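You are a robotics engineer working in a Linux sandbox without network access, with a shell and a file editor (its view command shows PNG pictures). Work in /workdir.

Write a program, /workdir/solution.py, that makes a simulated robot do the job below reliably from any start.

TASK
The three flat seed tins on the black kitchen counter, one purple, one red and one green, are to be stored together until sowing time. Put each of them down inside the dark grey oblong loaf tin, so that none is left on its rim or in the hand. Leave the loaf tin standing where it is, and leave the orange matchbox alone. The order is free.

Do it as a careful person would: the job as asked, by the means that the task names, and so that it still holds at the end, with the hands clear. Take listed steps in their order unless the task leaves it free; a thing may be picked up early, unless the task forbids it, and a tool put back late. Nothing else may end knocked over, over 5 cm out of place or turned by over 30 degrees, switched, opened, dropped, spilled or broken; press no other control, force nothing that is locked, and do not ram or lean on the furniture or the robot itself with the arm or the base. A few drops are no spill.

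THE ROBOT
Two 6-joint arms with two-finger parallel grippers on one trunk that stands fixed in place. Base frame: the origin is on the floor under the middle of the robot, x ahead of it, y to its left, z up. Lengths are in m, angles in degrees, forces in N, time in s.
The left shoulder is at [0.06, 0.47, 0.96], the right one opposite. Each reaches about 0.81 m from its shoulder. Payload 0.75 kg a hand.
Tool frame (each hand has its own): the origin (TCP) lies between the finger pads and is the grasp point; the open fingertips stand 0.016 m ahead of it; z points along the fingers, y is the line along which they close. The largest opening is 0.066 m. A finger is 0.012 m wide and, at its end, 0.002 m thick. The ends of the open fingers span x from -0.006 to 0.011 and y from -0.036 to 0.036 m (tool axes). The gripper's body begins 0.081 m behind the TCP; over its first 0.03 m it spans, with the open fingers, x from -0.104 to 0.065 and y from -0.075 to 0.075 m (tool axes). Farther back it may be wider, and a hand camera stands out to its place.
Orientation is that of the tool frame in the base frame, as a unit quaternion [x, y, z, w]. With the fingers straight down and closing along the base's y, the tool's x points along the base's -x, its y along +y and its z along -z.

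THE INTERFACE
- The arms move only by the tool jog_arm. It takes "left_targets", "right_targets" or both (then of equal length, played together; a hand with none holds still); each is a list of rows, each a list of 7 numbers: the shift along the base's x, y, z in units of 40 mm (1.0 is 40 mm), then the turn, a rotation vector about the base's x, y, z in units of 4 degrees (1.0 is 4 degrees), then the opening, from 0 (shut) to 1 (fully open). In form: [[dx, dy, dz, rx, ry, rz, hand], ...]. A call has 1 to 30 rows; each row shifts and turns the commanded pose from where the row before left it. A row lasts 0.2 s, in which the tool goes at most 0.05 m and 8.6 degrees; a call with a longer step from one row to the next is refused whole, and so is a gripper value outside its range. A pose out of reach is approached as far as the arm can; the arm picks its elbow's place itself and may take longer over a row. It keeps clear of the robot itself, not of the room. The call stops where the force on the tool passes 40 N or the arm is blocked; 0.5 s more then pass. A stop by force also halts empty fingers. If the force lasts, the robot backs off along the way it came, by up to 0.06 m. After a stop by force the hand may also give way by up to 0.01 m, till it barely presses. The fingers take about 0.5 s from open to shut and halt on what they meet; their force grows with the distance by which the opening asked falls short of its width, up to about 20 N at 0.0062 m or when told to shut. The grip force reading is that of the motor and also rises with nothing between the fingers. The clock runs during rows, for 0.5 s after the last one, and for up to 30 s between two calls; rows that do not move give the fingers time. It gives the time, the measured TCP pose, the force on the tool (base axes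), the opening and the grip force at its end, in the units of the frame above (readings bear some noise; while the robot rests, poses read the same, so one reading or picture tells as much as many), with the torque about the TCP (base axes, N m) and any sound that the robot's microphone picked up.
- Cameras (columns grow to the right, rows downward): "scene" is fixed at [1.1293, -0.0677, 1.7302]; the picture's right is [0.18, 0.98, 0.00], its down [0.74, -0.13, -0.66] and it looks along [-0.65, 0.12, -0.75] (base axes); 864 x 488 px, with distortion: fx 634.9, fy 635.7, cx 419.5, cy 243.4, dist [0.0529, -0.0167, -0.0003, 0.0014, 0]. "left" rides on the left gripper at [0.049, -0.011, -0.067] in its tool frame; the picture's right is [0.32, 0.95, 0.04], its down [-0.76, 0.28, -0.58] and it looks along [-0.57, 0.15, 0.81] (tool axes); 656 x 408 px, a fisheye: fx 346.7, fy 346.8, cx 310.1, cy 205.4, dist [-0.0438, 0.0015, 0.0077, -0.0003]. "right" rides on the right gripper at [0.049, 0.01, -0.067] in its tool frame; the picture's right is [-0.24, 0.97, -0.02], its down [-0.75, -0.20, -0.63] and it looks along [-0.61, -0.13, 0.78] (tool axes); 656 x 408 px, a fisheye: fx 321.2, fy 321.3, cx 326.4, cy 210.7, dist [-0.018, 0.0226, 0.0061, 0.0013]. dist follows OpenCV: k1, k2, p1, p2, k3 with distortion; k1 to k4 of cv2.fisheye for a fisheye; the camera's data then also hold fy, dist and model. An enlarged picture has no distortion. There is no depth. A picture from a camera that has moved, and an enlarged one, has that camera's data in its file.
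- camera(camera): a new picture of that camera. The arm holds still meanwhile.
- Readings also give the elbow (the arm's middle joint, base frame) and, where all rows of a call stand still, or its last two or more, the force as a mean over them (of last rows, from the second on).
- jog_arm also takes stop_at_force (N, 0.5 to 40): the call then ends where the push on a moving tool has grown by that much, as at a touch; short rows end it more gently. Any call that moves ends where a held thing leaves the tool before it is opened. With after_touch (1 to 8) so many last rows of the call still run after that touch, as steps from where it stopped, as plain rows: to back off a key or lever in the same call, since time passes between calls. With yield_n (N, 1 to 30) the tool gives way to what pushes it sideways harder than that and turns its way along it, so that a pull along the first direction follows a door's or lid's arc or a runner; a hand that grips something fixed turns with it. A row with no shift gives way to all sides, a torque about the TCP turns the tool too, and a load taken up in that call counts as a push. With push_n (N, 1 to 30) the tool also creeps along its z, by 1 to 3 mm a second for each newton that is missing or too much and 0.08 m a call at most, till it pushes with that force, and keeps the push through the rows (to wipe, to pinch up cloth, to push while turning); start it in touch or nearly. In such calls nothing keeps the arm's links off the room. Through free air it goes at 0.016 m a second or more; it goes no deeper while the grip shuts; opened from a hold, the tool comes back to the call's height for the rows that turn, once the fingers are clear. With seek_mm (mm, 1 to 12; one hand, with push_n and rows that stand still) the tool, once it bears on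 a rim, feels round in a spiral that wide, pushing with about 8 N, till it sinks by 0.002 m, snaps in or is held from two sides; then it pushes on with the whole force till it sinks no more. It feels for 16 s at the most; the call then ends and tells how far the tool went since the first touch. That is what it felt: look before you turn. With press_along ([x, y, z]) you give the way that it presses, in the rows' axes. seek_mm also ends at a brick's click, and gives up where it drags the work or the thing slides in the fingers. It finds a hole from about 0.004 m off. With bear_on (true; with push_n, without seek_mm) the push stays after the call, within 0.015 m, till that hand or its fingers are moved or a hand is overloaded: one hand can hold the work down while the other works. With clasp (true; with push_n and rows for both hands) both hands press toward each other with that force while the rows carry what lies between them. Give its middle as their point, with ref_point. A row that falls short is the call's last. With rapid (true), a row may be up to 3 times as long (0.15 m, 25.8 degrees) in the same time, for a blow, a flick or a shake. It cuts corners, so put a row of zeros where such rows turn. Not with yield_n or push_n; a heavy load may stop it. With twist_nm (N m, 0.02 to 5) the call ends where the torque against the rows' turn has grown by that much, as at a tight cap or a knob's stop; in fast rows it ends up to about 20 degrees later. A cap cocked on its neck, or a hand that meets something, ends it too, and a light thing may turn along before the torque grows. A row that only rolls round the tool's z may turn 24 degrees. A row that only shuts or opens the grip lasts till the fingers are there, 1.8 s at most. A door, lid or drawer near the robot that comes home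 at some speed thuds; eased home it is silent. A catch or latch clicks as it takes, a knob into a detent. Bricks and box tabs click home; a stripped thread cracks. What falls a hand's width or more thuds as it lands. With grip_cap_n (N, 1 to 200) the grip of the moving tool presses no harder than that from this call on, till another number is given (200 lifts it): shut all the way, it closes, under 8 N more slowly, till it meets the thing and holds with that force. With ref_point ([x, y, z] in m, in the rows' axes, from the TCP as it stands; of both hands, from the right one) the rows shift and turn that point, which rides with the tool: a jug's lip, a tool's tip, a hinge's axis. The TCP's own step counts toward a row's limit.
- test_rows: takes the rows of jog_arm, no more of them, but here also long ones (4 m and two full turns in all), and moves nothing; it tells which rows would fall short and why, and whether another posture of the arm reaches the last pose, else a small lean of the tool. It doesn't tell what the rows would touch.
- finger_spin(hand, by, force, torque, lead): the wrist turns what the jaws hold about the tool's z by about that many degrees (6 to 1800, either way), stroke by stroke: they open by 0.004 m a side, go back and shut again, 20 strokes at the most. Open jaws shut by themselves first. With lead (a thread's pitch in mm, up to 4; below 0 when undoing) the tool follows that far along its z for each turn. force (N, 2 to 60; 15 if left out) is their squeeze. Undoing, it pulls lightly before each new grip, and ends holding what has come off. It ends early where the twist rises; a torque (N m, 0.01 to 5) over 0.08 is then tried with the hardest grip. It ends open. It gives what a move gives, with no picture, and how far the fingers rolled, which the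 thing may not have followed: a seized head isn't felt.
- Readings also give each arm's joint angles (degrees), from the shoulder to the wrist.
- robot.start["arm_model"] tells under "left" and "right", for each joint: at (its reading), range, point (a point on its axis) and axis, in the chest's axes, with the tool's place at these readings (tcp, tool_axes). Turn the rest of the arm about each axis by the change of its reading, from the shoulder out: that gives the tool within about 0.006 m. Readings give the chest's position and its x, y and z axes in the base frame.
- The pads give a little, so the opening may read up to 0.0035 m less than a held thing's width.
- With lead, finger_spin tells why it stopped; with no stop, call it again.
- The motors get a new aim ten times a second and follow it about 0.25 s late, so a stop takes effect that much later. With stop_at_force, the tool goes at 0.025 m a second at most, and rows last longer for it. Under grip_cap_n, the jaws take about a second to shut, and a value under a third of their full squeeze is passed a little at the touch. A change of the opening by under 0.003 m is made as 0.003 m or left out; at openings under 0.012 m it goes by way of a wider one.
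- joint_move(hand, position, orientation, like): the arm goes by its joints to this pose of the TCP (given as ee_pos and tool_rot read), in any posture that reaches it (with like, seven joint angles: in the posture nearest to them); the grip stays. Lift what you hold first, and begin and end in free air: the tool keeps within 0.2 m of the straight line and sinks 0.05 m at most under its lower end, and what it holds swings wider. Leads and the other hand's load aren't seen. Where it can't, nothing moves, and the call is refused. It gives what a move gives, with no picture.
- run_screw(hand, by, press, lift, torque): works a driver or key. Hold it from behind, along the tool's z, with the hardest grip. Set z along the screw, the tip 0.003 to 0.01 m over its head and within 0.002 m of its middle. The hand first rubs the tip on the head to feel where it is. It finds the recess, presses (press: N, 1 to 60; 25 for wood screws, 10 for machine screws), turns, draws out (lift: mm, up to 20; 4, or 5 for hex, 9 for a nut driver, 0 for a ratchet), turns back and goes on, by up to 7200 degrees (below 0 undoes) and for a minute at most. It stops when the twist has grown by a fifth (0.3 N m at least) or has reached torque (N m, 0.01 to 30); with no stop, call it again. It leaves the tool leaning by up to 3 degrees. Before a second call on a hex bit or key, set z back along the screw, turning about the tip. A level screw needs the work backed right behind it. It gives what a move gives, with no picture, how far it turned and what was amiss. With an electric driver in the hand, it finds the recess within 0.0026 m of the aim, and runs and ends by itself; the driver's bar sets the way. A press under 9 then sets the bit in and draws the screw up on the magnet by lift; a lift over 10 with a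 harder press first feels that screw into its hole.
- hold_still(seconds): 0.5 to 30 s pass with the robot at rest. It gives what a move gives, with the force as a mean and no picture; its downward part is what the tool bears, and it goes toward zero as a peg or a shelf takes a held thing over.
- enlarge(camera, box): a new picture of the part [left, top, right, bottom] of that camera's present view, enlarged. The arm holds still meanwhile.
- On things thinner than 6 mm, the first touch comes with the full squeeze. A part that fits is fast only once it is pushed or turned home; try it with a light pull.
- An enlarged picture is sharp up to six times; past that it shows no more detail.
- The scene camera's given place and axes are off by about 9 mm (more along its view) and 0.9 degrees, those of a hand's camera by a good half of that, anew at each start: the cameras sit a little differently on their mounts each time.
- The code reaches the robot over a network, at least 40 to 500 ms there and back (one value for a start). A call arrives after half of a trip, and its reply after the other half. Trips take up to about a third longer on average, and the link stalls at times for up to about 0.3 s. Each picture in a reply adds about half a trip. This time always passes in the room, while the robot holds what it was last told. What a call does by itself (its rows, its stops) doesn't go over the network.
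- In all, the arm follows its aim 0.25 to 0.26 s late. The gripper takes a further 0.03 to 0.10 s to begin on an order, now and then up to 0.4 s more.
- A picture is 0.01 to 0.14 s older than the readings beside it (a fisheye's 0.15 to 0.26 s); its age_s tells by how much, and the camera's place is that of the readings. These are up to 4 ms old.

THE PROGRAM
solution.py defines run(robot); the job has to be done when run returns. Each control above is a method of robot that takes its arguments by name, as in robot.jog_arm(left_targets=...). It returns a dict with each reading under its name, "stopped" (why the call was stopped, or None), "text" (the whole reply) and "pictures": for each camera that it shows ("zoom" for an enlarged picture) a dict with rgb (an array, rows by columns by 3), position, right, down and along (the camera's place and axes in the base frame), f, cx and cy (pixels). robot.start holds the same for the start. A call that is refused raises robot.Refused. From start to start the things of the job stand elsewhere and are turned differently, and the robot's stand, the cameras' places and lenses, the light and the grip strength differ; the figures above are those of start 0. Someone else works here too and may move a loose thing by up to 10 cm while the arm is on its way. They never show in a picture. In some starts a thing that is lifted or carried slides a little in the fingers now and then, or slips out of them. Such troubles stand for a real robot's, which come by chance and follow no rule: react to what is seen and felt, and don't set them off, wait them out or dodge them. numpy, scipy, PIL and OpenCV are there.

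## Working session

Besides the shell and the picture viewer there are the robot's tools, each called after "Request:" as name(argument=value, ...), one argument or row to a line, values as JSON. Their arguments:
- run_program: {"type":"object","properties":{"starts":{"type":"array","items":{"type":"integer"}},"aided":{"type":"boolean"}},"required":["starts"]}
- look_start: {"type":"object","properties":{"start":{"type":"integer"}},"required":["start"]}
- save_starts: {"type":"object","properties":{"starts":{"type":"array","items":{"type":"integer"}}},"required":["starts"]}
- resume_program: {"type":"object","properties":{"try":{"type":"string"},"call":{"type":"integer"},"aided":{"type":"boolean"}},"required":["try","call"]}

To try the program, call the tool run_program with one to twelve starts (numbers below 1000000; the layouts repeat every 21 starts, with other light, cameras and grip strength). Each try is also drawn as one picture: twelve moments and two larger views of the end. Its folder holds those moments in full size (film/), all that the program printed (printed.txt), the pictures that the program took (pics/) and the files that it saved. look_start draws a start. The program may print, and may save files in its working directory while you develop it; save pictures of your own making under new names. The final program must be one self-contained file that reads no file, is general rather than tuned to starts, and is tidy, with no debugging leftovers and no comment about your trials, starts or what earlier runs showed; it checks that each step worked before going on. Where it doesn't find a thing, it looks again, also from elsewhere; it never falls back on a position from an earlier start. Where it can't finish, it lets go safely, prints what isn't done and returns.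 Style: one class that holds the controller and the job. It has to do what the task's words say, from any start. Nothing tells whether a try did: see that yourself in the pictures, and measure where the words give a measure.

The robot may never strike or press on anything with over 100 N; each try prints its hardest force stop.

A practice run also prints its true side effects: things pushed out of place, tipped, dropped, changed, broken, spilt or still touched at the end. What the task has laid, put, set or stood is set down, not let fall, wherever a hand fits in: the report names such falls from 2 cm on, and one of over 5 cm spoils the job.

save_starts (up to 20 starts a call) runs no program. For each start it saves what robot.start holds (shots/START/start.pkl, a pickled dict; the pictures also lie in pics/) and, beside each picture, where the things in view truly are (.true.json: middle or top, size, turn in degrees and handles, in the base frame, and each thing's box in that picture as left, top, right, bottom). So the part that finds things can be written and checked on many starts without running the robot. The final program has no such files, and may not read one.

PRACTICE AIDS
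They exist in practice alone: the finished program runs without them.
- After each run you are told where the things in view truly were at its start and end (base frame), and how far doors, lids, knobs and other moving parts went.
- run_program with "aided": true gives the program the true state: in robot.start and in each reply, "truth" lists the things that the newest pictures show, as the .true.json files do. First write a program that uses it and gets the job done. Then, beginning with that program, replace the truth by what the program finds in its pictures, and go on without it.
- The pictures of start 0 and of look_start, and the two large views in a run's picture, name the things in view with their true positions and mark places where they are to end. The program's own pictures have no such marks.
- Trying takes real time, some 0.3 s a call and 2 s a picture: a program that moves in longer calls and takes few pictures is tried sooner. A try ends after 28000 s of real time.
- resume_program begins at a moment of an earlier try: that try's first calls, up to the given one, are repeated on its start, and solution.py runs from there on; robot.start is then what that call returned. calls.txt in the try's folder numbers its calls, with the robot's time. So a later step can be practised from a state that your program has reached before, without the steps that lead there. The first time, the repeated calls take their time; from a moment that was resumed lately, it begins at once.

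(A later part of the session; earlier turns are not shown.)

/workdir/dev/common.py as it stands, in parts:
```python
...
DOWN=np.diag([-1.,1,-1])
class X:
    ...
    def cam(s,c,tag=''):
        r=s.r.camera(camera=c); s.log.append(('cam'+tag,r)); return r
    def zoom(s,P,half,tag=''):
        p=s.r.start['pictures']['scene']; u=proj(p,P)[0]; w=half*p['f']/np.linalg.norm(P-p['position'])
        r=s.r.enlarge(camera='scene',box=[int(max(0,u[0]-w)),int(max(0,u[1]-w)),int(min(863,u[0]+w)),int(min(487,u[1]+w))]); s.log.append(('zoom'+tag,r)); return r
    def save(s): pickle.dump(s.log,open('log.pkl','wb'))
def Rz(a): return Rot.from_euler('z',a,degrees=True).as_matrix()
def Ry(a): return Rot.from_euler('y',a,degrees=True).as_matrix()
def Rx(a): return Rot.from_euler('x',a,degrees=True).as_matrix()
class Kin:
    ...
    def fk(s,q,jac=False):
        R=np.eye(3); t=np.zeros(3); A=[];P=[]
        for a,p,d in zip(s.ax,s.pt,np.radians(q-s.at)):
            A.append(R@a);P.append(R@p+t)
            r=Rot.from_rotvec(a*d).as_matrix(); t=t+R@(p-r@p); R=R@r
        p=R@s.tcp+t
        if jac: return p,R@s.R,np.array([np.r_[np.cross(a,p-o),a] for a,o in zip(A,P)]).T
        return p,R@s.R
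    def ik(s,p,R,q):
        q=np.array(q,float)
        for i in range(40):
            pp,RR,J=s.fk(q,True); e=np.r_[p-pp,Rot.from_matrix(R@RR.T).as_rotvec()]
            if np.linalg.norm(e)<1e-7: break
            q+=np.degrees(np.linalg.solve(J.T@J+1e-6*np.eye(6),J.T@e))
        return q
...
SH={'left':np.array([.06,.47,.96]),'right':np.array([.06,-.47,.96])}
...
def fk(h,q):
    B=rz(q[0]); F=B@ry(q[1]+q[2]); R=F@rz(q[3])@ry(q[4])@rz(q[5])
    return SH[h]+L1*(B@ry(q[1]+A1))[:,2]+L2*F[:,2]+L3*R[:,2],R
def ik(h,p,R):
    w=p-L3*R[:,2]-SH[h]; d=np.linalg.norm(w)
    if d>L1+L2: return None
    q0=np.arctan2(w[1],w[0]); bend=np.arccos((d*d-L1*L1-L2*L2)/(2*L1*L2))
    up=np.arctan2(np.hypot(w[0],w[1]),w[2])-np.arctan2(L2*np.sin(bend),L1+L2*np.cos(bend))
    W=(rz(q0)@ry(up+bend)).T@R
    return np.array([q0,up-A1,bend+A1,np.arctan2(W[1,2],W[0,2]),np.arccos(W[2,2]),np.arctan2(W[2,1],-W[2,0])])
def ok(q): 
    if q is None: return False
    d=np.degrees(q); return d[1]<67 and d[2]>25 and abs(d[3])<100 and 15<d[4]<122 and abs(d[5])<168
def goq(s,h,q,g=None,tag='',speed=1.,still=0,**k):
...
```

Request:
run_program(
  starts=[0],
  aided=true,
)

```text
start 0: the program ran to its end; ended at 120 s after 63 calls; force stops 0; side effects: none; picture: runs/006_start0/film.png
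truly, at the start (base frame, m): seed tin middle [0.451, -0.245, 0.915], turned 68.0 degrees; loaf tin top [0.619, -0.074, 0.911], turned 168.0 degrees; seed tin middle [0.66, -0.239, 0.915], turned -21.0 degrees; seed tin middle [0.575, 0.086, 0.915], turned -63.0 degrees; loaf tin middle [0.619, -0.074, 0.944], turned 168.0 degrees
truly, at the end (base frame, m): seed tin middle [0.451, -0.245, 0.915], turned 68.0 degrees; loaf tin top [0.619, -0.074, 0.911], turned 168.0 degrees; seed tin middle [0.66, -0.239, 0.915], turned -21.0 degrees; seed tin middle [0.575, 0.086, 0.915], turned -63.0 degrees; loaf tin middle [0.619, -0.074, 0.944], turned 168.0 degrees
101.1 mm [-0.5 -2.2  4. ] dq [-0.  0.  1. -0. -0.  0.] qc-qm [ 0.41  0.76 -0.37 -0.44  0.25  0.38] F [2.7, 0.3, 6.6] None []
j3 1 102.1 mm [-1.1 -1.   3.1] dq [-0.  0.  0. -3.  0. -0.] qc-qm [ 0.36  0.7  -0.43 -0.71  0.3   0.53] F [-6.5, -3.2, -0.6] None []
j3 1 103.1 mm [-0.9 -1.6  3.1] dq [-0.  0.  0. -1.  0.  0.] qc-qm [ 0.36  0.72 -0.45 -0.53  0.31  0.5 ] F [-7.4, -4.2, -1.7] None []
j3 1 104.1 mm [-0.1 -2.6  2.8] dq [-0.  0.  0.  1.  0. -0.] qc-qm [ 0.37  0.67 -0.45 -0.2   0.33  0.47] F [3.3, 1.6, 5.5] None []
j3 1 105.1 mm [-0.5 -2.6  1.9] dq [-0.  0.  0.  1.  0.  0.] qc-qm [ 0.34  0.68 -0.66 -0.18  0.41  0.47] F [4.8, 2.0, 7.0] None []
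j3 1 106.1 mm [-0.3 -2.8  2.1] dq [-0.  0.  0.  1.  0. -0.] qc-qm [ 0.27  0.69 -0.63  0.05  0.41  0.46] F [-0.2, -0.8, 2.0] None []
j3 1 107.1 mm [-0.5 -2.7  2. ] dq [-0.  0.  0.  1.  0. -0.] qc-qm [ 0.26  0.76 -0.74  0.02  0.5   0.38] F [5.9, 2.5, 6.1] None []
j4 1 108.4 mm [-2.3 -2.4  2.1] dq [-0.  0.  0.  0. -3. -0.] qc-qm [ 0.29  0.75 -0.72 -0.38  0.06  0.39] F [0.7, -0.1, 4.8] None []
j4 1 109.5 mm [-1.8 -2.5  2. ] dq [-0.  0.  0. -0. -1. -0.] qc-qm [ 0.26  0.65 -0.59 -0.23  0.    0.37] F [2.4, 1.5, 5.8] None []
j4 1 110.6 mm [ 0.4 -1.3  2.2] dq [-0.  0.  0.  0.  1. -0.] qc-qm [ 0.28  0.66 -0.59 -0.24  0.74  0.38] F [3.6, 2.1, 4.2] None []
j4 1 111.6 mm [-0.3 -1.7  2.2] dq [-0.  0.  0. -0.  1. -0.] qc-qm [ 0.28  0.69 -0.63 -0.24  0.57  0.38] F [-0.3, -1.0, 2.8] None []
j4 1 112.6 mm [ 0.2 -0.8  1.8] dq [-0.  0.  0. -0.  1. -0.] qc-qm [ 0.22  0.7  -0.71 -0.28  0.88  0.32] F [-3.8, -0.3, 1.1] None []
j4 1 113.6 mm [-1.1 -1.7  1.3] dq [-0.  0.  0. -0.  1. -0.] qc-qm [ 0.28  0.63 -0.69 -0.35  0.38  0.48] F [-12.7, -5.6, -5.1] None []
j5 1 114.6 mm [-1.2 -1.8  1.3] dq [-0.  0.  0.  0.  0. -3.] qc-qm [ 0.28  0.65 -0.73 -0.35  0.39 -0.11] F [-4.8, -0.8, 1.5] None []
j5 1 115.6 mm [-1.2 -1.8  1.3] dq [-0.  0.  0.  0.  0. -1.] qc-qm [ 0.28  0.65 -0.72 -0.36  0.38  0.04] F [-8.8, -4.4, -3.5] None []
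j5 1 116.7 mm [-1.2 -1.8  1.3] dq [-0.  0.  0.  0.  0.  1.] qc-qm [ 0.24  0.61 -0.66 -0.25  0.31  0.66] F [-6.0, -2.4, 0.7] None []
j5 1 117.7 mm [-1.2 -1.8  1.3] dq [-0.  0.  0.  0.  0.  1.] qc-qm [ 0.24  0.61 -0.67 -0.25  0.32  0.4 ] F [-9.5, -4.9, -0.7] None []
j5 1 118.8 mm [-1.2 -1.8  1.3] dq [-0.  0.  0.  0.  0.  1.] qc-qm [ 0.31  0.58 -0.62 -0.4   0.26  0.65] F [-13.4, -7.7, -5.4] None []
j5 1 119.8 mm [-1.2 -1.8  1.3] dq [-0.  0.  0.  0.  0.  1.] qc-qm [ 0.26  0.54 -0.55 -0.3   0.18  0.58] F [-13.6, -7.2, -7.3] None []
```

```bash
cd /workdir; head -44 runs/006_start0/printed.txt | sed 's/ None \[\]//; s/  */ /g'
```

```text
 6 1.9 mm [-4. -2.1 1.5] dq [-19.9 14.2 -6.8 0. -8.1 -19.9] qc-qm [ 0.03 0.88 -1.07 -0.12 -0.02 0.12] F [-16.5, -9.3, -9.7]
ref 2 3.1 mm [ -0.2 -1. -10.3] dq [ 0. -2. 12.8 0. -10.8 -0. ] qc-qm [ 0.16 -0.98 -0.51 -0.13 -0.14 0.26] F [17.9, 12.0, 6.4]
 2 4.3 mm [-1.7 -1.9 -0.5] dq [ -0. 2. -12.8 0. 10.8 0. ] qc-qm [ 0.17 0.85 -1.4 -0.15 0.77 0.36] F [-16.5, -10.6, -11.2]
ref 2 5.5 mm [ 2.2 0. -8.9] dq [ 0. -2. 12.8 0. -10.8 -0. ] qc-qm [ 0.25 -1.21 0.11 -0.26 -0.07 0.35] F [14.8, 9.7, 6.6]
 22 10.8 mm [-1.1 -2.4 -1.7] dq [ -0. 0. 0. 0. 0. -170.] qc-qm [ 0.16 -1.29 1.58 0.1 -2.58 -0.27] F [-6.1, -3.7, -3.3]
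 22 16.1 mm [ 1.8 -0.7 -11.9] dq [ -0. 0. 0. 0. 0. 170.] qc-qm [ 0.35 -1.18 -0.51 -0.36 0.32 0.79] F [19.0, 10.6, 7.0]
 2 17.4 mm [-0.9 -0.2 -0.8] dq [ -0. 2. -12.8 0. 10.8 -0. ] qc-qm [ 0.05 0.62 -1.11 -0.19 0.86 0.23] F [-16.9, -10.3, -10.2]
ref 2 18.6 mm [ 1.4 1.5 -13. ] dq [ 0. -2. 12.8 0. -10.8 -0. ] qc-qm [ 0.04 -1.37 -0.43 -0.27 0.38 0.14] F [19.1, 10.9, 6.5]
 22 23.9 mm [-1.3 -2.5 -3.7] dq [ -0. 0. 0. 0. 0. -170.] qc-qm [ 0.24 -1.42 1.4 -0.09 -2.55 -0.1 ] F [-8.3, -5.5, -6.0]
 22 29.1 mm [ 1.4 -0.5 -12.5] dq [ -0. 0. 0. 0. 0. 170.] qc-qm [ 0.33 -1.19 -0.61 -0.42 0.33 0.65] F [16.9, 9.6, 4.4]
 2 30.3 mm [0.4 0.2 0.8] dq [ -0. 2. -12.8 0. 10.8 -0. ] qc-qm [ 0.23 0.08 0.03 -0.52 0.17 0.21] F [-17.6, -9.5, -10.8]
ref 2 31.5 mm [ 3.7 3.4 -9.3] dq [ 0. -2. 12.8 0. -10.8 -0. ] qc-qm [ 0.04 -1.91 1.1 -0.42 -0.4 0.01] F [16.9, 8.8, 4.9]
 54 44.2 mm [-1.3 -1.8 -2.1] dq [ -0. 0. 0. 0. 0. -170.] qc-qm [ 0.18 -1.4 1.68 -0.13 -2.69 -0.16] F [1.5, 0.4, 2.5]
 54 57.0 mm [ 1.3 -0.5 -12.7] dq [ -0. 0. 0. 0. 0. 170.] qc-qm [ 0.35 -1.25 -0.56 -0.47 0.24 0.78] F [12.9, 7.4, 2.4]
 2 58.3 mm [-1.3 -1.7 -1.9] dq [ -0. 2. -12.8 0. 10.8 -0. ] qc-qm [ 0.27 0.7 -1.45 -0.37 0.82 0.64] F [-16.7, -8.4, -11.1]
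ref 2 59.5 mm [ 0.5 -1. -13.1] dq [ 0. -2. 12.8 0. -10.8 -0. ] qc-qm [ 0.33 -1.16 -0.78 -0.43 0.21 0.65] F [20.2, 10.7, 5.4]
 9 62.1 mm [ 3.4 0.6 -1.9] dq [-25.5 -30.5 28.2 0. 2.2 -25.5] qc-qm [ 0.42 -0.95 0.56 -0.73 -0.14 0.34] F [13.6, 1.9, 5.6]
 8 64.5 mm [-1.1 -2.7 0.5] dq [ 25.5 32.5 -41. -0. 8.5 25.5] qc-qm [ 0.37 0.71 -0.99 -0.31 0.45 0.4 ] F [-16.5, -9.9, -12.4]
ref 2 65.7 mm [ 2. -0.4 -10.4] dq [ 0. -2. 12.8 0. -10.8 -0. ] qc-qm [ 0.33 -1.27 -0.1 -0.37 -0.01 0.2 ] F [18.5, 10.1, 5.9]
 9 68.4 mm [ 3.4 0.3 -1. ] dq [-25.5 -30.5 28.2 0. 2.2 -25.5] qc-qm [ 0.48 -0.96 0.75 -0.73 -0.32 0.39] F [13.1, 2.0, 5.6]
 8 70.8 mm [-4. -2.5 2.4] dq [ 25.5 32.5 -41. -0. 8.5 25.5] qc-qm [ 0.21 1.25 -1.45 -0.41 0.42 0.22] F [-17.7, -9.5, -11.6]
ref 2 72.0 mm [ 1. 0.9 -5.2] dq [ 0. -2. 12.8 0. -10.8 -0. ] qc-qm [ 0.14 -0.76 0.14 -0.39 -0.08 -0. ] F [13.7, 6.6, 7.0]
wait 1 78.0 mm [ 0.9 1. -6.9] dq [-0. 0. 0. 0. 0. -0.] qc-qm [ 0.15 -0.8 -0.12 -0.45 0.12 0. ] F [13.6, 7.2, 6.4]
 2 79.1 mm [-0.4 0.2 0.1] dq [ -0. 2. -12.8 0. 10.8 0. ] qc-qm [ 0.13 0.26 -0.39 -0.41 0.35 0.03] F [-17.9, -8.9, -11.0]
slow 11 82.2 mm [ 1. 0.7 -12.7] dq [ 0. -2. 12.8 0. -10.8 -0. ] qc-qm [ 0.13 -1.29 -0.51 -0.33 0.27 -0. ] F [19.8, 12.0, 5.9]
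j0 1 83.2 mm [ 1. 1.1 -12.6] dq [-3. 0. 0. 0. 0. -0.] qc-qm [ 0.1 -1.3 -0.47 -0.39 0.29 0.33] F [13.8, 7.3, 3.3]
j0 1 84.3 mm [ 1. 0.9 -12.5] dq [-1. 0. 0. -0. 0. 0.] qc-qm [ 0.11 -1.28 -0.48 -0.38 0.28 0.19] F [14.5, 7.3, 1.6]
j0 1 85.3 mm [ 2.1 -1.9 -12.5] dq [ 1. 0. -0. -0. 0. -0.] qc-qm [ 0.51 -1.22 -0.57 -0.38 0.31 0.28] F [9.8, 4.5, -1.6]
j0 1 86.3 mm [ 2.4 -2.2 -12.8] dq [ 1. 0. 0. -0. 0. 0.] qc-qm [ 0.56 -1.23 -0.61 -0.4 0.37 0.36] F [16.3, 9.3, 3.8]
j0 1 87.3 mm [ 1.5 -1.3 -12. ] dq [1. 0. 0. 0. 0. 0.] qc-qm [ 0.42 -1.15 -0.58 -0.41 0.26 0.25] F [18.7, 10.3, 6.0]
j0 1 88.3 mm [ 0.9 -1.6 -12.9] dq [ 1. 0. 0. 0. 0. -0.] qc-qm [ 0.45 -1.05 -0.9 -0.48 0.38 0.31] F [14.2, 8.1, 3.0]
j1 1 89.4 mm [ 1.3 -0.5 -14.5] dq [-0. -3. 0. 0. 0. -0.] qc-qm [ 0.32 -1.29 -0.85 -0.41 0.29 0.29] F [5.9, 3.2, -3.7]
j1 1 90.4 mm [ 1.5 0.3 -12.6] dq [ 0. -1. 0. 0. 0. 0.] qc-qm [ 0.22 -1.19 -0.65 -0.35 0.27 0.19] F [13.4, 7.3, 3.0]
j1 1 91.5 mm [-0.1 -0.6 -4.7] dq [ 0. 1. 0. -0. 0. 0.] qc-qm [ 0.2 -0.17 -0.65 -0.3 0.34 0.28] F [5.2, 3.6, 2.7]
j1 1 92.6 mm [-1.4 -1.3 2.7] dq [0. 1. 0. 0. 0. 0.] qc-qm [ 0.17 0.84 -0.72 -0.24 0.51 0.26] F [2.3, 2.3, 6.6]
j1 1 93.7 mm [-1.4 -2.2 2.9] dq [-0. 1. -0. 0. 0. 0.] qc-qm [ 0.34 0.96 -0.86 -0.39 0.57 0.42] F [-4.4, -1.9, 0.4]
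j1 1 94.9 mm [-1.2 -2.2 3.2] dq [-0. 1. 0. -0. 0. 0.] qc-qm [ 0.29 0.95 -0.8 -0.28 0.53 0.28] F [-4.3, -1.7, 0.8]
j2 1 96.0 mm [-3.4 -3.3 -1.7] dq [-0. 0. -3. 0. 0. -0.] qc-qm [ 0.27 0.92 -1.69 -0.28 0.56 0.25] F [-14.9, -9.1, -7.8]
j2 1 97.0 mm [-3.2 -3.5 -1.8] dq [ 0. -0. -1. 0. -0. 0.] qc-qm [ 0.36 0.92 -1.71 -0.4 0.55 0.44] F [-15.6, -7.0, -7.4]
j2 1 98.0 mm [-1.4 -2.5 1.9] dq [ 0. -0. 1. -0. -0. 0.] qc-qm [ 0.32 0.87 -0.95 -0.31 0.53 0.4 ] F [-5.7, -3.7, -1.5]
j2 1 99.0 mm [-0.8 -2.2 2.4] dq [ 0. -0. 1. 0. -0. 0.] qc-qm [ 0.34 0.89 -0.89 -0.34 0.69 0.31] F [2.1, -0.1, 5.6]
j2 1 100.1 mm [ 0.1 -1.8 5. ] dq [0. 0. 1. 0. 0. 0.] qc-qm [ 0.38 0.78 -0.23 -0.38 0.37 0.34] F [1.4, 2.0, 4.5]
j2 1 101.1 mm [-0.5 -2.2 4. ] dq [-0. 0. 1. -0. -0. 0.] qc-qm [ 0.41 0.76 -0.37 -0.44 0.25 0.38] F [2.7, 0.3, 6.6]
j3 1 102.1 mm [-1.1 -1. 3.1] dq [-0. 0. 0. -3. 0. -0.] qc-qm [ 0.36 0.7 -0.43 -0.71 0.3 0.53] F [-6.5, -3.2, -0.6]
```

```bash
cd /workdir; cat > dev/e4.py <<'E'
def run(robot):
    x=X(robot); rng=np.random.default_rng(int(robot.start['pictures']['scene']['f']*10))
    T=[t for t in robot.start['truth'] if t['name']=='seed tin']
    loaf=[t for t in robot.start['truth'] if t['name']=='loaf tin' and 'centre' in t][0]
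    x.zoom(np.array(loaf['centre']),.17)
    for t in T: x.zoom(np.array(t['centre']),.06)
    for h in ('left','right'):
        home=SH[h]+[.24,0,.2]
        x.last=robot.joint_move(hand=h,position=home.tolist(),orientation=[0,1,0,0]); x.cmd[h]=(home,DOWN); x.log.append(('jm',x.last))
        print(x.last['clock'],x.last[h+'_ee_pos'],x.last[h+'_tool_rot'])
    for h in ('left','right'):
        home=SH[h]+[.24,0,.2]; n=0
        for tries in range(20000):
            c=np.array(T[rng.integers(3)]['centre'])
            R=Rz(rng.uniform(-180,180))@Ry(rng.uniform(-35,10))@Rx(rng.uniform(-15,15))@DOWN
            P=c+[rng.normal()*.02,rng.normal()*.02,rng.uniform(.125,.16)]
            look=R@[-.58,0,.81]
            if look[2]>-.55: continue
            P[:2]-=look[:2]/-look[2]*(P[2]-c[2])*.8
            q=ik(h,P,R)
            if not ok(q): continue
            q0=ik(h,*x.cmd[h])
            if min(fk(h,q0+(q-q0)*t)[0][2] for t in np.linspace(0,1,10))<c[2]+.115: continue
            x.goq(h,q); x.cam(h); n+=1
            if n>=22: break
        p,R=x.cmd[h]
        x.goq(h,ik(h,home,DOWN))
    x.save(); print(' '*2000)
E
cat dev/common.py dev/e4.py > solution.py
```

```text
(no output)
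```

Request:
run_program(
  starts=[2,5,13,17],
  aided=true,
)

```text
start 2: the program ran to its end; ended at 180 s after 97 calls; force stops 0; side effects: none; picture: runs/007_start2/film.png
truly, at the start (base frame, m): seed tin middle [0.361, -0.132, 0.923], turned 48.0 degrees; loaf tin top [0.463, 0.005, 0.919], turned -174.0 degrees; seed tin middle [0.526, -0.106, 0.923], turned -170.0 degrees; seed tin middle [0.376, 0.125, 0.923], turned 3.0 degrees; loaf tin middle [0.463, 0.005, 0.95], turned -174.0 degrees; mug middle [0.599, 0.617, 0.958], turned 136.0 degrees
truly, at the end (base frame, m): seed tin middle [0.361, -0.132, 0.923], turned 48.0 degrees; loaf tin top [0.463, 0.005, 0.919], turned -174.0 degrees; seed tin middle [0.526, -0.106, 0.923], turned -170.0 degrees; seed tin middle [0.376, 0.125, 0.923], turned 3.0 degrees; mug middle [0.599, 0.617, 0.958], turned 136.0 degrees
truly, parts that move: peninsula second drawer slides from 0 (shut) to 410 (open) mm: 0 at the start, 0 to 0 on the way, 0 at the end; peninsula top drawer slides from 0 (shut) to 410 (open) mm: 0 at the start, 0 to 0 on the way, 0 at the end
c-qm [-0.11 -0.46 -0.46 -0.19 -0.1  -0.2 ] F [-21.9, -14.6, -11.3] None []
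 3 172.0 mm [  3.4   4.  -19. ] dq [ -6.5 -19.3  27.4   4.5 -13.    7.6] qc-qm [-0.31 -2.63  0.57  0.18 -0.48  0.03] F [18.8, 10.1, 7.6] None []
 8 175.1 mm [ 0.9  1.4 -7.8] dq [32.4  1.3 -0.  -8.5 19.5 89.1] qc-qm [ 0.14 -0.86 -0.3  -0.29  0.32  0.39] F [-1.3, -0.8, -2.6] None []
 15 179.5 mm [ 5.5  2.  -5.1] dq [-59.9 -35.4  22.2   5.5   5.2 -48.4] qc-qm [-0.74 -1.42  0.18  0.35  0.08 -0.51] F [11.7, 1.6, 7.4] None []

start 5: the program ran to its end; ended at 144 s after 96 calls; force stops 0; side effects: none; picture: runs/007_start5/film.png
truly, at the start (base frame, m): seed tin middle [0.435, -0.168, 0.926], turned 158.0 degrees; loaf tin top [0.568, -0.029, 0.92], turned -178.0 degrees; seed tin middle [0.61, -0.156, 0.926], turned -141.0 degrees; seed tin middle [0.509, 0.106, 0.926], turned 141.0 degrees; loaf tin middle [0.568, -0.029, 0.949], turned -178.0 degrees
truly, at the end (base frame, m): seed tin middle [0.435, -0.168, 0.926], turned 158.0 degrees; loaf tin top [0.568, -0.029, 0.92], turned -178.0 degrees; seed tin middle [0.61, -0.156, 0.926], turned -141.0 degrees; seed tin middle [0.509, 0.106, 0.926], turned 141.0 degrees
truly, parts that move: peninsula top drawer slides from 0 (shut) to 410 (open) mm: 74.3 at the start, 74.3 to 74.3 on the way, 74.3 at the end
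.24  0.29 -1.22 -0.38 -0.3   0.42] F [-4.7, -12.5, -6.2] None []
 11 137.3 mm [-2.4 -1.6 -5.4] dq [-35.6  22.6 -31.6  26.2  29.8 -99.4] qc-qm [-0.17  0.26 -1.49  0.43  0.43 -0.42] F [-18.3, -11.5, -11.0] None []
 7 139.9 mm [-2.2 -2.7 -5.2] dq [  2.7   0.6  -2.  -15.1  -7.5 -48.8] qc-qm [ 0.18 -0.42 -0.35 -0.14 -0.92 -0.29] F [-15.6, -12.0, -7.9] None []
 12 143.5 mm [ 5.4  0.7 -4.6] dq [-35.4 -41.7  33.8   5.7   8.8  52.6] qc-qm [-0.35 -1.13  0.04  0.24  0.4   0.3 ] F [10.0, 0.2, 8.9] None []

start 13: the program ran to its end; ended at 178 s after 98 calls; force stops 0; side effects: none; picture: runs/007_start13/film.png
truly, at the start (base frame, m): seed tin middle [0.444, -0.214, 0.915], turned 115.0 degrees; loaf tin top [0.54, 0.061, 0.91], turned -178.0 degrees; seed tin middle [0.549, -0.069, 0.915], turned -44.0 degrees; seed tin middle [0.506, 0.205, 0.915], turned -11.0 degrees; loaf tin middle [0.54, 0.061, 0.943], turned -178.0 degrees
truly, at the end (base frame, m): seed tin middle [0.444, -0.214, 0.915], turned 115.0 degrees; loaf tin top [0.54, 0.061, 0.91], turned -178.0 degrees; seed tin middle [0.549, -0.069, 0.915], turned -44.0 degrees; seed tin middle [0.506, 0.205, 0.915], turned -11.0 degrees; mug middle [0.678, 0.599, 0.95], turned 72.0 degrees
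truly, parts that move: peninsula top drawer slides from 0 (shut) to 410 (open) mm: 71.7 at the start, 71.7 to 71.7 on the way, 71.7 at the end
2.36 -0.08 -0.29 -0.06  0.7 ] F [16.6, 11.4, 3.7] None []
 17 171.7 mm [-0.5  1.9 -7.8] dq [  -3.7   24.3  -43.6   -8.    41.5 -133.1] qc-qm [-0.09 -0.36 -0.88 -0.34  0.46 -0.22] F [-23.7, -16.3, -11.4] None []
 9 174.3 mm [-0.5  0.6 -6.4] dq [-27.    3.6  -2.8  32.6  10.7  40.3] qc-qm [-0.24 -0.26 -0.84  0.52  0.25  0.42] F [-30.1, -4.7, -10.9] None []
 16 178.3 mm [ 4.9  1.9 -6.1] dq [ -8.6 -61.7  59.6 -19.  -10.8 103.8] qc-qm [-0.26 -1.39 -0.04 -0.24  0.06  0.58] F [10.8, 1.7, 10.6] None []

start 17: the program ran to its end; ended at 137 s after 97 calls; force stops 0; side effects: none; picture: runs/007_start17/film.png
truly, at the start (base frame, m): seed tin middle [0.424, -0.182, 0.928], turned 49.0 degrees; loaf tin top [0.512, 0.059, 0.923], turned 177.0 degrees; seed tin middle [0.544, -0.066, 0.928], turned 69.0 degrees; seed tin middle [0.48, 0.206, 0.928], turned -86.0 degrees; loaf tin middle [0.512, 0.059, 0.952], turned 177.0 degrees
truly, at the end (base frame, m): seed tin middle [0.424, -0.182, 0.928], turned 49.0 degrees; loaf tin top [0.512, 0.059, 0.923], turned 177.0 degrees; seed tin middle [0.544, -0.066, 0.928], turned 69.0 degrees; seed tin middle [0.48, 0.206, 0.928], turned -86.0 degrees; mug middle [0.598, 0.518, 0.963], turned 143.0 degrees
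.29 -1.93 -0.51 -0.38  0.05  0.16] F [2.4, -0.7, -9.1] None []
 5 128.9 mm [-1.   1.7  1.6] dq [ -1.8   3.    2.4   3.4  -3.4 -34.9] qc-qm [-0.22 -0.15  0.5  -0.06 -0.32 -0.3 ] F [-0.1, 2.7, 7.1] None []
 12 132.4 mm [-2.5 -0.7 -6.5] dq [-16.1  18.6 -29.1  13.8   4.3  68.6] qc-qm [-0.18  0.02 -1.19  0.05  0.32  0.15] F [-14.5, -16.0, -10.1] None []
 15 136.4 mm [ 5.4  3.2 -2.6] dq [ -47.   -39.1   28.2    1.2   21.1 -115.6] qc-qm [-0.83 -1.33  0.61  0.11 -0.09 -0.91] F [12.7, 0.8, 8.7] None []
```

```bash
cd /workdir; head -16 runs/007*/printed.txt | sed 's/ None \[\]//; s/  */ /g'
```

```text
==> runs/007_start13/printed.txt <==
2.8 [0.3043, 0.4694, 1.1552] [0.002, 1.0, 0.0, -0.013]
4.8 [0.3046, -0.4687, 1.1548] [0.001, 1.0, 0.0, -0.012]
 11 7.8 mm [-1.2 1.6 -3.2] dq [-44.9 21.2 1.4 19.7 -31.3 -24.9] qc-qm [-0.15 -0.29 -0.12 0.29 -0.53 -0.13] F [-3.0, 4.0, 1.4]
 13 11.2 mm [-1.1 -0.2 -7.8] dq [ 9.3 30. -47.1 -24.4 15.8 -77. ] qc-qm [ 0.1 -0.21 -1.07 -0.04 0.39 -0.19] F [-19.9, 13.2, -10.5]
 14 15.0 mm [ 3.2 -2.2 -18.5] dq [ 14.1 -14.2 24.3 -9.9 1.8 117.8] qc-qm [ 0.28 -2.47 0.18 -0.39 -0.04 0.25] F [20.2, -8.8, 4.4]
 14 18.6 mm [-1.7 2.7 -6.7] dq [ -13.5 8.6 -12.3 9.5 -9.6 -118.9] qc-qm [-0.29 -0.17 -0.87 0.41 -0.23 -0.45] F [-13.9, 10.8, -5.8]
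 14 22.2 mm [ 1.6 -0.9 -6. ] dq [ -3.5 -0.3 1.3 17.7 13.5 104.4] qc-qm [-0.13 -0.7 -0.01 0.26 0.28 0.43] F [5.3, -3.0, 4.4]
 6 24.3 mm [ 2.5 -2.3 -17.2] dq [ 16.4 -13.5 16.1 -10.1 -10.9 57.8] qc-qm [ 0.22 -2.16 -0.11 -0.14 0.02 0.3 ] F [17.6, -7.9, 5.0]
 11 27.3 mm [ 0.5 2.6 -8.4] dq [ -5.3 24.5 -41.2 -1.7 8.9 77.1] qc-qm [-0.24 0.22 -1.95 -0.05 0.88 0.16] F [-23.6, 13.0, -12.6]
 17 31.7 mm [ 3.4 -0. -20. ] dq [ -0.4 -15.4 27.8 -7.4 2.6 -133.2] qc-qm [-0.05 -2.2 -0.46 -0.33 0.24 -0.29] F [18.3, -8.3, 3.6]
 5 33.7 mm [ 2.2 -0.8 -16.1] dq [ -8.7 -13.7 22. 14.5 -14.9 -36.1] qc-qm [-0.33 -2.25 0.1 0.5 -0.33 -0.44] F [15.3, -9.2, 4.3]
 4 35.3 mm [ 1.1 -1. -16.1] dq [ 14.5 -1. 2.4 -22.2 -5.4 39.8] qc-qm [ 0.36 -1.9 -0.25 -0.67 -0.02 0.65] F [15.8, -8.0, 5.1]
 6 37.3 mm [ 0.1 0.5 -10.9] dq [-13.9 0.6 -4.5 27.1 5.6 16. ] qc-qm [-0.26 -1.01 -0.56 0.42 0. 0.21] F [-1.7, 1.0, -2.9]
 4 38.9 mm [ 1.7 -1.2 -11.8] dq [ 17.1 -15.2 24.5 -16.3 -23. -0.2] qc-qm [ 0.3 -1.93 0.3 -0.48 -0.5 0.17] F [12.5, -6.0, 4.3]
 4 40.6 mm [-1.3 3.7 -6.1] dq [ -1.6 18.4 -28.1 -11.4 27.4 -20.3] qc-qm [-0.14 0.14 -1.23 -0.57 0.44 -0.48] F [-13.9, 5.5, -7.3]
 9 43.2 mm [-0.2 1.1 -6.4] dq [-28.8 22.5 -28.8 36.5 17.5 -75.9] qc-qm [-0.24 -0.24 -0.79 0.5 0.26 -0.37] F [-15.2, 18.1, -8.7]

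==> runs/007_start17/printed.txt <==
3.3 [0.3047, 0.4686, 1.1544] [0.002, 1.0, -0.001, -0.013]
4.2 [0.3, -0.4705, 1.1574] [0.002, 1.0, 0.0, -0.004]
 15 7.9 mm [-1.3 3.5 -6.7] dq [-50.6 29.3 -15.5 7.1 -27.8 -89.7] qc-qm [-0.32 0.03 -1.11 0.39 -0.02 -0.43] F [-10.4, 11.9, -6.5]
 4 9.8 mm [-0.2 1.2 -4.9] dq [-8. 1.4 -0.1 8.3 6.2 15.9] qc-qm [-0.18 -0.05 -0.79 0.26 0.39 0.43] F [-6.3, 12.2, -6.3]
 5 11.8 mm [-0.5 0.1 -5.1] dq [ 16.5 24.7 -39.1 -15.5 34.2 -5.7] qc-qm [ 0.16 0.17 -1.42 -0.35 0.72 -0.35] F [-20.1, 18.5, -12.1]
 6 14.0 mm [ 0.9 -4. -24.9] dq [ 5.7 -4. 8.5 -4.8 -21.5 -30.8] qc-qm [ 0.42 -2.82 0.11 -0.32 -0.33 -0.14] F [21.9, -17.1, 6.7]
 32 22.4 mm [ 0.2 -0.8 -6.5] dq [ 7.4 4.6 -8.6 2.4 3.5 260.8] qc-qm [ 0.03 -0.41 -0.54 0.1 0.28 0.11] F [-12.0, 5.8, -5.2]
 26 28.7 mm [ 2. -3.2 -20.7] dq [ -16.8 -8.8 15.9 9. 2.3 -214.1] qc-qm [ 0.01 -2.61 0.16 0.2 -0.19 -0.38] F [20.4, -21.3, 7.5]
 7 31.1 mm [ 0.4 -2.6 -16.3] dq [ 27.3 -14.2 20.6 -19.9 -10. 72.4] qc-qm [ 0.55 -1.84 -0.46 -0.51 -0.02 0.6 ] F [20.8, -7.6, 6.8]
 7 33.5 mm [ 3.2 -1. -15.9] dq [-21.6 -11.6 17.1 11.8 -23. -70.4] qc-qm [-0.28 -2.2 0.09 0.25 -0.22 -0.48] F [13.9, -11.0, 6.4]
 4 35.4 mm [ 0.3 -2.2 -16.1] dq [ 8.7 0.4 -3.6 -6.2 8.3 34.9] qc-qm [ 0.48 -1.63 -0.77 -0.51 0.35 0.89] F [-2.5, 0.8, -8.1]
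 4 37.2 mm [-1.5 0.3 -4.4] dq [ -6.1 30. -44.4 1.2 30. -34.6] qc-qm [-0.01 0.21 -1.29 0.21 0.47 -0.19] F [-19.7, 15.5, -12.1]
 10 40.2 mm [ 1.9 -2.9 -16.2] dq [ 4.7 -25.7 41. 13. -23.8 77.7] qc-qm [-0.04 -2.25 -0. 0.48 -0.1 0.09] F [16.4, -11.8, 4.8]
 4 42.1 mm [-1.9 1.2 -5.2] dq [ 4.1 13.4 -24.2 -13. 20.7 -15.3] qc-qm [ 0.12 0.15 -1.3 -0.32 0.36 -0.63] F [-18.4, 9.4, -11.5]
 4 43.9 mm [ 3.4 -1. -8.9] dq [ -6.9 -27.4 42.8 7.5 -37. 2.7] qc-qm [-0.38 -2.09 0.94 0.41 -1.01 -0.13] F [12.5, -8.4, 4.7]
 16 48.1 mm [-1.5 0.6 -5.3] dq [ -19.8 39.4 -55.1 19.9 32.6 -133.9] qc-qm [ 0.04 -0.25 -0.59 0.17 -0.16 -0.49] F [-13.9, 22.3, -9.7]

==> runs/007_start2/printed.txt <==
3.3 [0.3023, 0.4699, 1.1568] [-0.001, 1.0, 0.001, -0.009]
5.6 [0.3043, -0.4689, 1.1553] [-0.001, 1.0, 0.001, -0.011]
 12 8.9 mm [-0.8 3.1 -4. ] dq [-40.4 34.8 -20.8 -2.3 -8.3 24.5] qc-qm [-0.21 -0.35 -0.35 -0.09 -0.64 0.48] F [-11.9, 9.7, -6.2]
 12 12.7 mm [-1. 2.3 -5.6] dq [-6.7 3.5 -3.3 10. -6.7 86.8] qc-qm [-0.24 -0.19 -0.76 0.31 -0.07 0.43] F [-9.4, 11.5, -4.5]
 7 15.6 mm [ 2.5 -2.5 -15.6] dq [ 8.3 -11.5 12. -3.9 -6. -42.4] qc-qm [ 0.08 -2.35 0.31 -0.08 -0.52 -0.66] F [12.3, -11.5, 6.7]
 3 17.9 mm [-1.6 4. -6.2] dq [-1.8 4.4 -1.3 -2. -8.8 13. ] qc-qm [-0.17 -0.02 -1.02 -0.19 -0.11 0.54] F [-10.4, 8.6, -4.8]
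 5 20.3 mm [-0.2 1.4 -6.6] dq [ -2.1 12.1 -18.7 0.5 10.5 34.5] qc-qm [-0.1 -0.26 -0.79 -0. 0.21 0.6 ] F [-14.5, 14.5, -8.4]
 6 23.0 mm [ 2.1 -2.7 -12.2] dq [ 8.4 -28.2 35.6 -4. -9.8 -35.9] qc-qm [ 0.26 -1.9 0.06 -0.21 -0.08 -0.32] F [10.8, -7.7, 5.3]
 23 29.1 mm [ 0.3 1.4 -7.2] dq [ -35.8 30.2 -38.4 18.1 17.5 -210. ] qc-qm [-0.16 -0.23 -0.98 0.19 0.31 -0.14] F [-5.8, 19.2, -8.7]
 16 33.8 mm [ 1.9 -1. -8.6] dq [ 37. -41.8 49.9 -24.6 -21.3 154.1] qc-qm [-0.02 -1.48 0.01 -0.02 -0.23 -0.06] F [9.1, -7.1, 6.4]
 5 36.4 mm [-1.4 1.3 -5.1] dq [ 10.6 21.7 -19.3 -12.1 10.5 45.4] qc-qm [ 0.12 -0.11 -0.73 -0.45 0.22 0.31] F [-13.1, 3.2, -6.4]
 8 39.6 mm [ 2.2 -1. -9.2] dq [-34.6 -15.1 14.7 31.3 -2.5 -83.9] qc-qm [-0.45 -1.52 -0.05 0.37 0.01 -0.63] F [8.1, -10.7, 4.9]
 6 42.3 mm [-1.3 1.5 -5.3] dq [ 0.4 22.3 -25.9 -6.8 4.8 -43.6] qc-qm [ 0.08 -0.11 -0.84 -0.09 0.2 -0.43] F [-8.4, 12.4, -7.9]
 13 46.4 mm [ 1.3 -3.6 -13.5] dq [ 11.8 -10.8 9.5 6.5 -2.6 107. ] qc-qm [ 0.17 -1.89 -0.05 0.13 -0.04 0.66] F [11.1, -11.8, 6.3]
 8 49.4 mm [ 1.9 -1.8 -6.9] dq [-21.8 -26.4 28. 2.7 -7.5 -80.6] qc-qm [-0.58 -1.56 0.22 0.54 -0.28 -0.82] F [4.7, -9.3, 6.6]
 8 52.5 mm [-1.5 1.2 -5. ] dq [ 16.9 30.2 -30.9 -1.5 12.4 75.4] qc-qm [ 0.11 0.06 -1.04 -0.11 0.45 0.33] F [-9.5, 11.5, -7.9]

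==> runs/007_start5/printed.txt <==
2.5 [0.3017, 0.4706, 1.1576] [0.0, 1.0, -0.001, -0.007]
4.5 [0.3041, -0.4689, 1.1555] [0.0, 1.0, 0.001, -0.013]
 15 8.3 mm [-0.1 3.3 -7. ] dq [-42.9 40.1 -29.1 -5.4 -24.7 -52.4] qc-qm [-0.23 -0.29 -0.69 -0.1 -0.33 -0.36] F [-12.5, 12.2, -6.5]
 10 11.6 mm [-0.8 0.7 -4.8] dq [ 15.5 12.2 -23.3 -5.9 27.7 89.8] qc-qm [ 0.03 0.11 -1.18 -0.2 0.36 -0.03] F [-23.4, 12.2, -13.4]
 10 14.7 mm [ 2.5 3.3 -9.4] dq [ -8.9 -0.7 7.5 0.1 -18.5 -84.1] qc-qm [-0.4 -0.81 -0.3 -0.13 -0.22 -0.63] F [8.6, -5.6, 7.6]
 9 17.7 mm [ 3.5 -2.8 -24. ] dq [-3.7 -2.2 1.9 24.5 8.2 59.6] qc-qm [-0.16 -2.54 -0.31 0.41 0.39 0.43] F [22.4, -17.2, 5.9]
 12 21.5 mm [ 2.1 3.1 -7.8] dq [ -16.8 3.3 -5.9 0.4 -7.6 -103.6] qc-qm [-0.45 -0.42 -0.62 0.23 -0.19 -0.42] F [-9.7, 15.1, -5.2]
 9 24.5 mm [ 0.1 -2.4 -6.7] dq [13.5 2.8 -9.6 -9.9 23.7 73.8] qc-qm [ 0.29 -0.76 -0.06 -0.24 0.06 0.6 ] F [-17.9, 16.2, -12.6]
 4 26.5 mm [ 4. -1.1 -23. ] dq [ 13.6 -8.2 16.1 -13.7 -15.9 30.5] qc-qm [ 0.04 -2.53 -0.21 -0.41 0.02 0.14] F [25.1, -14.6, 9.7]
 5 28.7 mm [ 3.3 -0. -16.2] dq [-27.7 -20.3 30.4 29.1 -15.3 -40.8] qc-qm [-0.72 -1.69 -0.52 0.78 0.22 -0.75] F [9.5, -14.7, 5.7]
 9 31.6 mm [-0.5 -0.5 -6.9] dq [ 39. 14.2 -20.4 -38.3 14.4 85.7] qc-qm [ 0.32 -0.1 -1.06 -0.65 0.66 0.45] F [-19.1, 5.9, -9.5]
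 4 33.7 mm [ 4.2 -1.6 -17.3] dq [ -3.3 -17.6 27.4 10.9 -29.2 11.3] qc-qm [-0.04 -2.56 0.51 0.06 -0.53 0.57] F [16.7, -5.9, 5.5]
 5 35.9 mm [ 0.7 3.2 -7.7] dq [-15.8 28.8 -41.5 18.1 20.3 -7.9] qc-qm [-0.48 0.22 -1.75 0.47 0.93 -0.34] F [-19.7, 15.5, -11.0]
 14 39.9 mm [ 1.4 0.2 -6.8] dq [ -10.5 0.9 -7. -10.4 13. -117.6] qc-qm [-0.05 -0.63 -0.23 -0.21 -0.02 -0.22] F [1.0, -0.3, 3.5]
 2 41.5 mm [ 2. -1.8 -23.9] dq [-6.1 -4.1 11.5 15.1 -6.1 -4.5] qc-qm [-0.36 -2.32 -0.54 0.79 0.18 -0.39] F [18.0, -23.7, 7.7]
 10 44.7 mm [ 4.1 -1. -21.3] dq [ 35. -10.3 14.8 -28.1 -7.8 102.4] qc-qm [ 0.09 -2.6 0.11 -0.34 -0.12 0.26] F [15.5, -6.3, 2.6]
```

Request:
save_starts(
  starts=[40,41,42,43,44,45,46,47,48,49,50,51,52,53,54,55,56,57,58,59],
)

```text
shots/40: start.pkl, pics/000_scene.true.json, pics/000_right.true.json, pics/000_left.true.json
shots/41: start.pkl, pics/000_scene.true.json, pics/000_right.true.json, pics/000_left.true.json
shots/42: start.pkl, pics/000_scene.true.json, pics/000_right.true.json, pics/000_left.true.json
shots/43: start.pkl, pics/000_scene.true.json, pics/000_right.true.json, pics/000_left.true.json
shots/44: start.pkl, pics/000_scene.true.json, pics/000_right.true.json, pics/000_left.true.json
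shots/45: start.pkl, pics/000_scene.true.json, pics/000_right.true.json, pics/000_left.true.json
shots/46: start.pkl, pics/000_scene.true.json, pics/000_right.true.json, pics/000_left.true.json
shots/47: start.pkl, pics/000_scene.true.json, pics/000_right.true.json, pics/000_left.true.json
shots/48: start.pkl, pics/000_scene.true.json, pics/000_right.true.json, pics/000_left.true.json
shots/49: start.pkl, pics/000_scene.true.json, pics/000_right.true.json, pics/000_left.true.json
shots/50: start.pkl, pics/000_scene.true.json, pics/000_right.true.json, pics/000_left.true.json
shots/51: start.pkl, pics/000_scene.true.json, pics/000_right.true.json, pics/000_left.true.json
shots/52: start.pkl, pics/000_scene.true.json, pics/000_right.true.json, pics/000_left.true.json
shots/53: start.pkl, pics/000_scene.true.json, pics/000_right.true.json, pics/000_left.true.json
shots/54: start.pkl, pics/000_scene.true.json, pics/000_right.true.json, pics/000_left.true.json
shots/55: start.pkl, pics/000_scene.true.json, pics/000_right.true.json, pics/000_left.true.json
shots/56: start.pkl, pics/000_scene.true.json, pics/000_right.true.json, pics/000_left.true.json
shots/57: start.pkl, pics/000_scene.true.json, pics/000_right.true.json, pics/000_left.true.json
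shots/58: start.pkl, pics/000_scene.true.json, pics/000_right.true.json, pics/000_left.true.json
shots/59: start.pkl, pics/000_scene.true.json, pics/000_right.true.json, pics/000_left.true.json
```

Request:
save_starts(
  starts=[60,61,62,63,64,65,66,67,68,69,70,71,72,73,74,75,76,77,78,79],
)

```text
shots/60: start.pkl, pics/000_scene.true.json, pics/000_right.true.json, pics/000_left.true.json
shots/61: start.pkl, pics/000_scene.true.json, pics/000_right.true.json, pics/000_left.true.json
shots/62: start.pkl, pics/000_scene.true.json, pics/000_right.true.json, pics/000_left.true.json
shots/63: start.pkl, pics/000_scene.true.json, pics/000_right.true.json, pics/000_left.true.json
shots/64: start.pkl, pics/000_scene.true.json, pics/000_right.true.json, pics/000_left.true.json
shots/65: start.pkl, pics/000_scene.true.json, pics/000_right.true.json, pics/000_left.true.json
shots/66: start.pkl, pics/000_scene.true.json, pics/000_right.true.json, pics/000_left.true.json
shots/67: start.pkl, pics/000_scene.true.json, pics/000_right.true.json, pics/000_left.true.json
shots/68: start.pkl, pics/000_scene.true.json, pics/000_right.true.json, pics/000_left.true.json
shots/69: start.pkl, pics/000_scene.true.json, pics/000_right.true.json, pics/000_left.true.json
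shots/70: start.pkl, pics/000_scene.true.json, pics/000_right.true.json, pics/000_left.true.json
shots/71: start.pkl, pics/000_scene.true.json, pics/000_right.true.json, pics/000_left.true.json
shots/72: start.pkl, pics/000_scene.true.json, pics/000_right.true.json, pics/000_left.true.json
shots/73: start.pkl, pics/000_scene.true.json, pics/000_right.true.json, pics/000_left.true.json
shots/74: start.pkl, pics/000_scene.true.json, pics/000_right.true.json, pics/000_left.true.json
shots/75: start.pkl, pics/000_scene.true.json, pics/000_right.true.json, pics/000_left.true.json
shots/76: start.pkl, pics/000_scene.true.json, pics/000_right.true.json, pics/000_left.true.json
shots/77: start.pkl, pics/000_scene.true.json, pics/000_right.true.json, pics/000_left.true.json
shots/78: start.pkl, pics/000_scene.true.json, pics/000_right.true.json, pics/000_left.true.json
shots/79: start.pkl, pics/000_scene.true.json, pics/000_right.true.json, pics/000_left.true.json
```

Request:
save_starts(
  starts=[80,81,82,83,84,85,86,87,88,89,90,91,92,93,94,95,96,97,98,99],
)

```text
shots/80: start.pkl, pics/000_scene.true.json, pics/000_right.true.json, pics/000_left.true.json
shots/81: start.pkl, pics/000_scene.true.json, pics/000_right.true.json, pics/000_left.true.json
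shots/82: start.pkl, pics/000_scene.true.json, pics/000_right.true.json, pics/000_left.true.json
shots/83: start.pkl, pics/000_scene.true.json, pics/000_right.true.json, pics/000_left.true.json
shots/84: start.pkl, pics/000_scene.true.json, pics/000_right.true.json, pics/000_left.true.json
shots/85: start.pkl, pics/000_scene.true.json, pics/000_right.true.json, pics/000_left.true.json
shots/86: start.pkl, pics/000_scene.true.json, pics/000_right.true.json, pics/000_left.true.json
shots/87: start.pkl, pics/000_scene.true.json, pics/000_right.true.json, pics/000_left.true.json
shots/88: start.pkl, pics/000_scene.true.json, pics/000_right.true.json, pics/000_left.true.json
shots/89: start.pkl, pics/000_scene.true.json, pics/000_right.true.json, pics/000_left.true.json
shots/90: start.pkl, pics/000_scene.true.json, pics/000_right.true.json, pics/000_left.true.json
shots/91: start.pkl, pics/000_scene.true.json, pics/000_right.true.json, pics/000_left.true.json
shots/92: start.pkl, pics/000_scene.true.json, pics/000_right.true.json, pics/000_left.true.json
shots/93: start.pkl, pics/000_scene.true.json, pics/000_right.true.json, pics/000_left.true.json
shots/94: start.pkl, pics/000_scene.true.json, pics/000_right.true.json, pics/000_left.true.json
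shots/95: start.pkl, pics/000_scene.true.json, pics/000_right.true.json, pics/000_left.true.json
shots/96: start.pkl, pics/000_scene.true.json, pics/000_right.true.json, pics/000_left.true.json
shots/97: start.pkl, pics/000_scene.true.json, pics/000_right.true.json, pics/000_left.true.json
shots/98: start.pkl, pics/000_scene.true.json, pics/000_right.true.json, pics/000_left.true.json
shots/99: start.pkl, pics/000_scene.true.json, pics/000_right.true.json, pics/000_left.true.json
```

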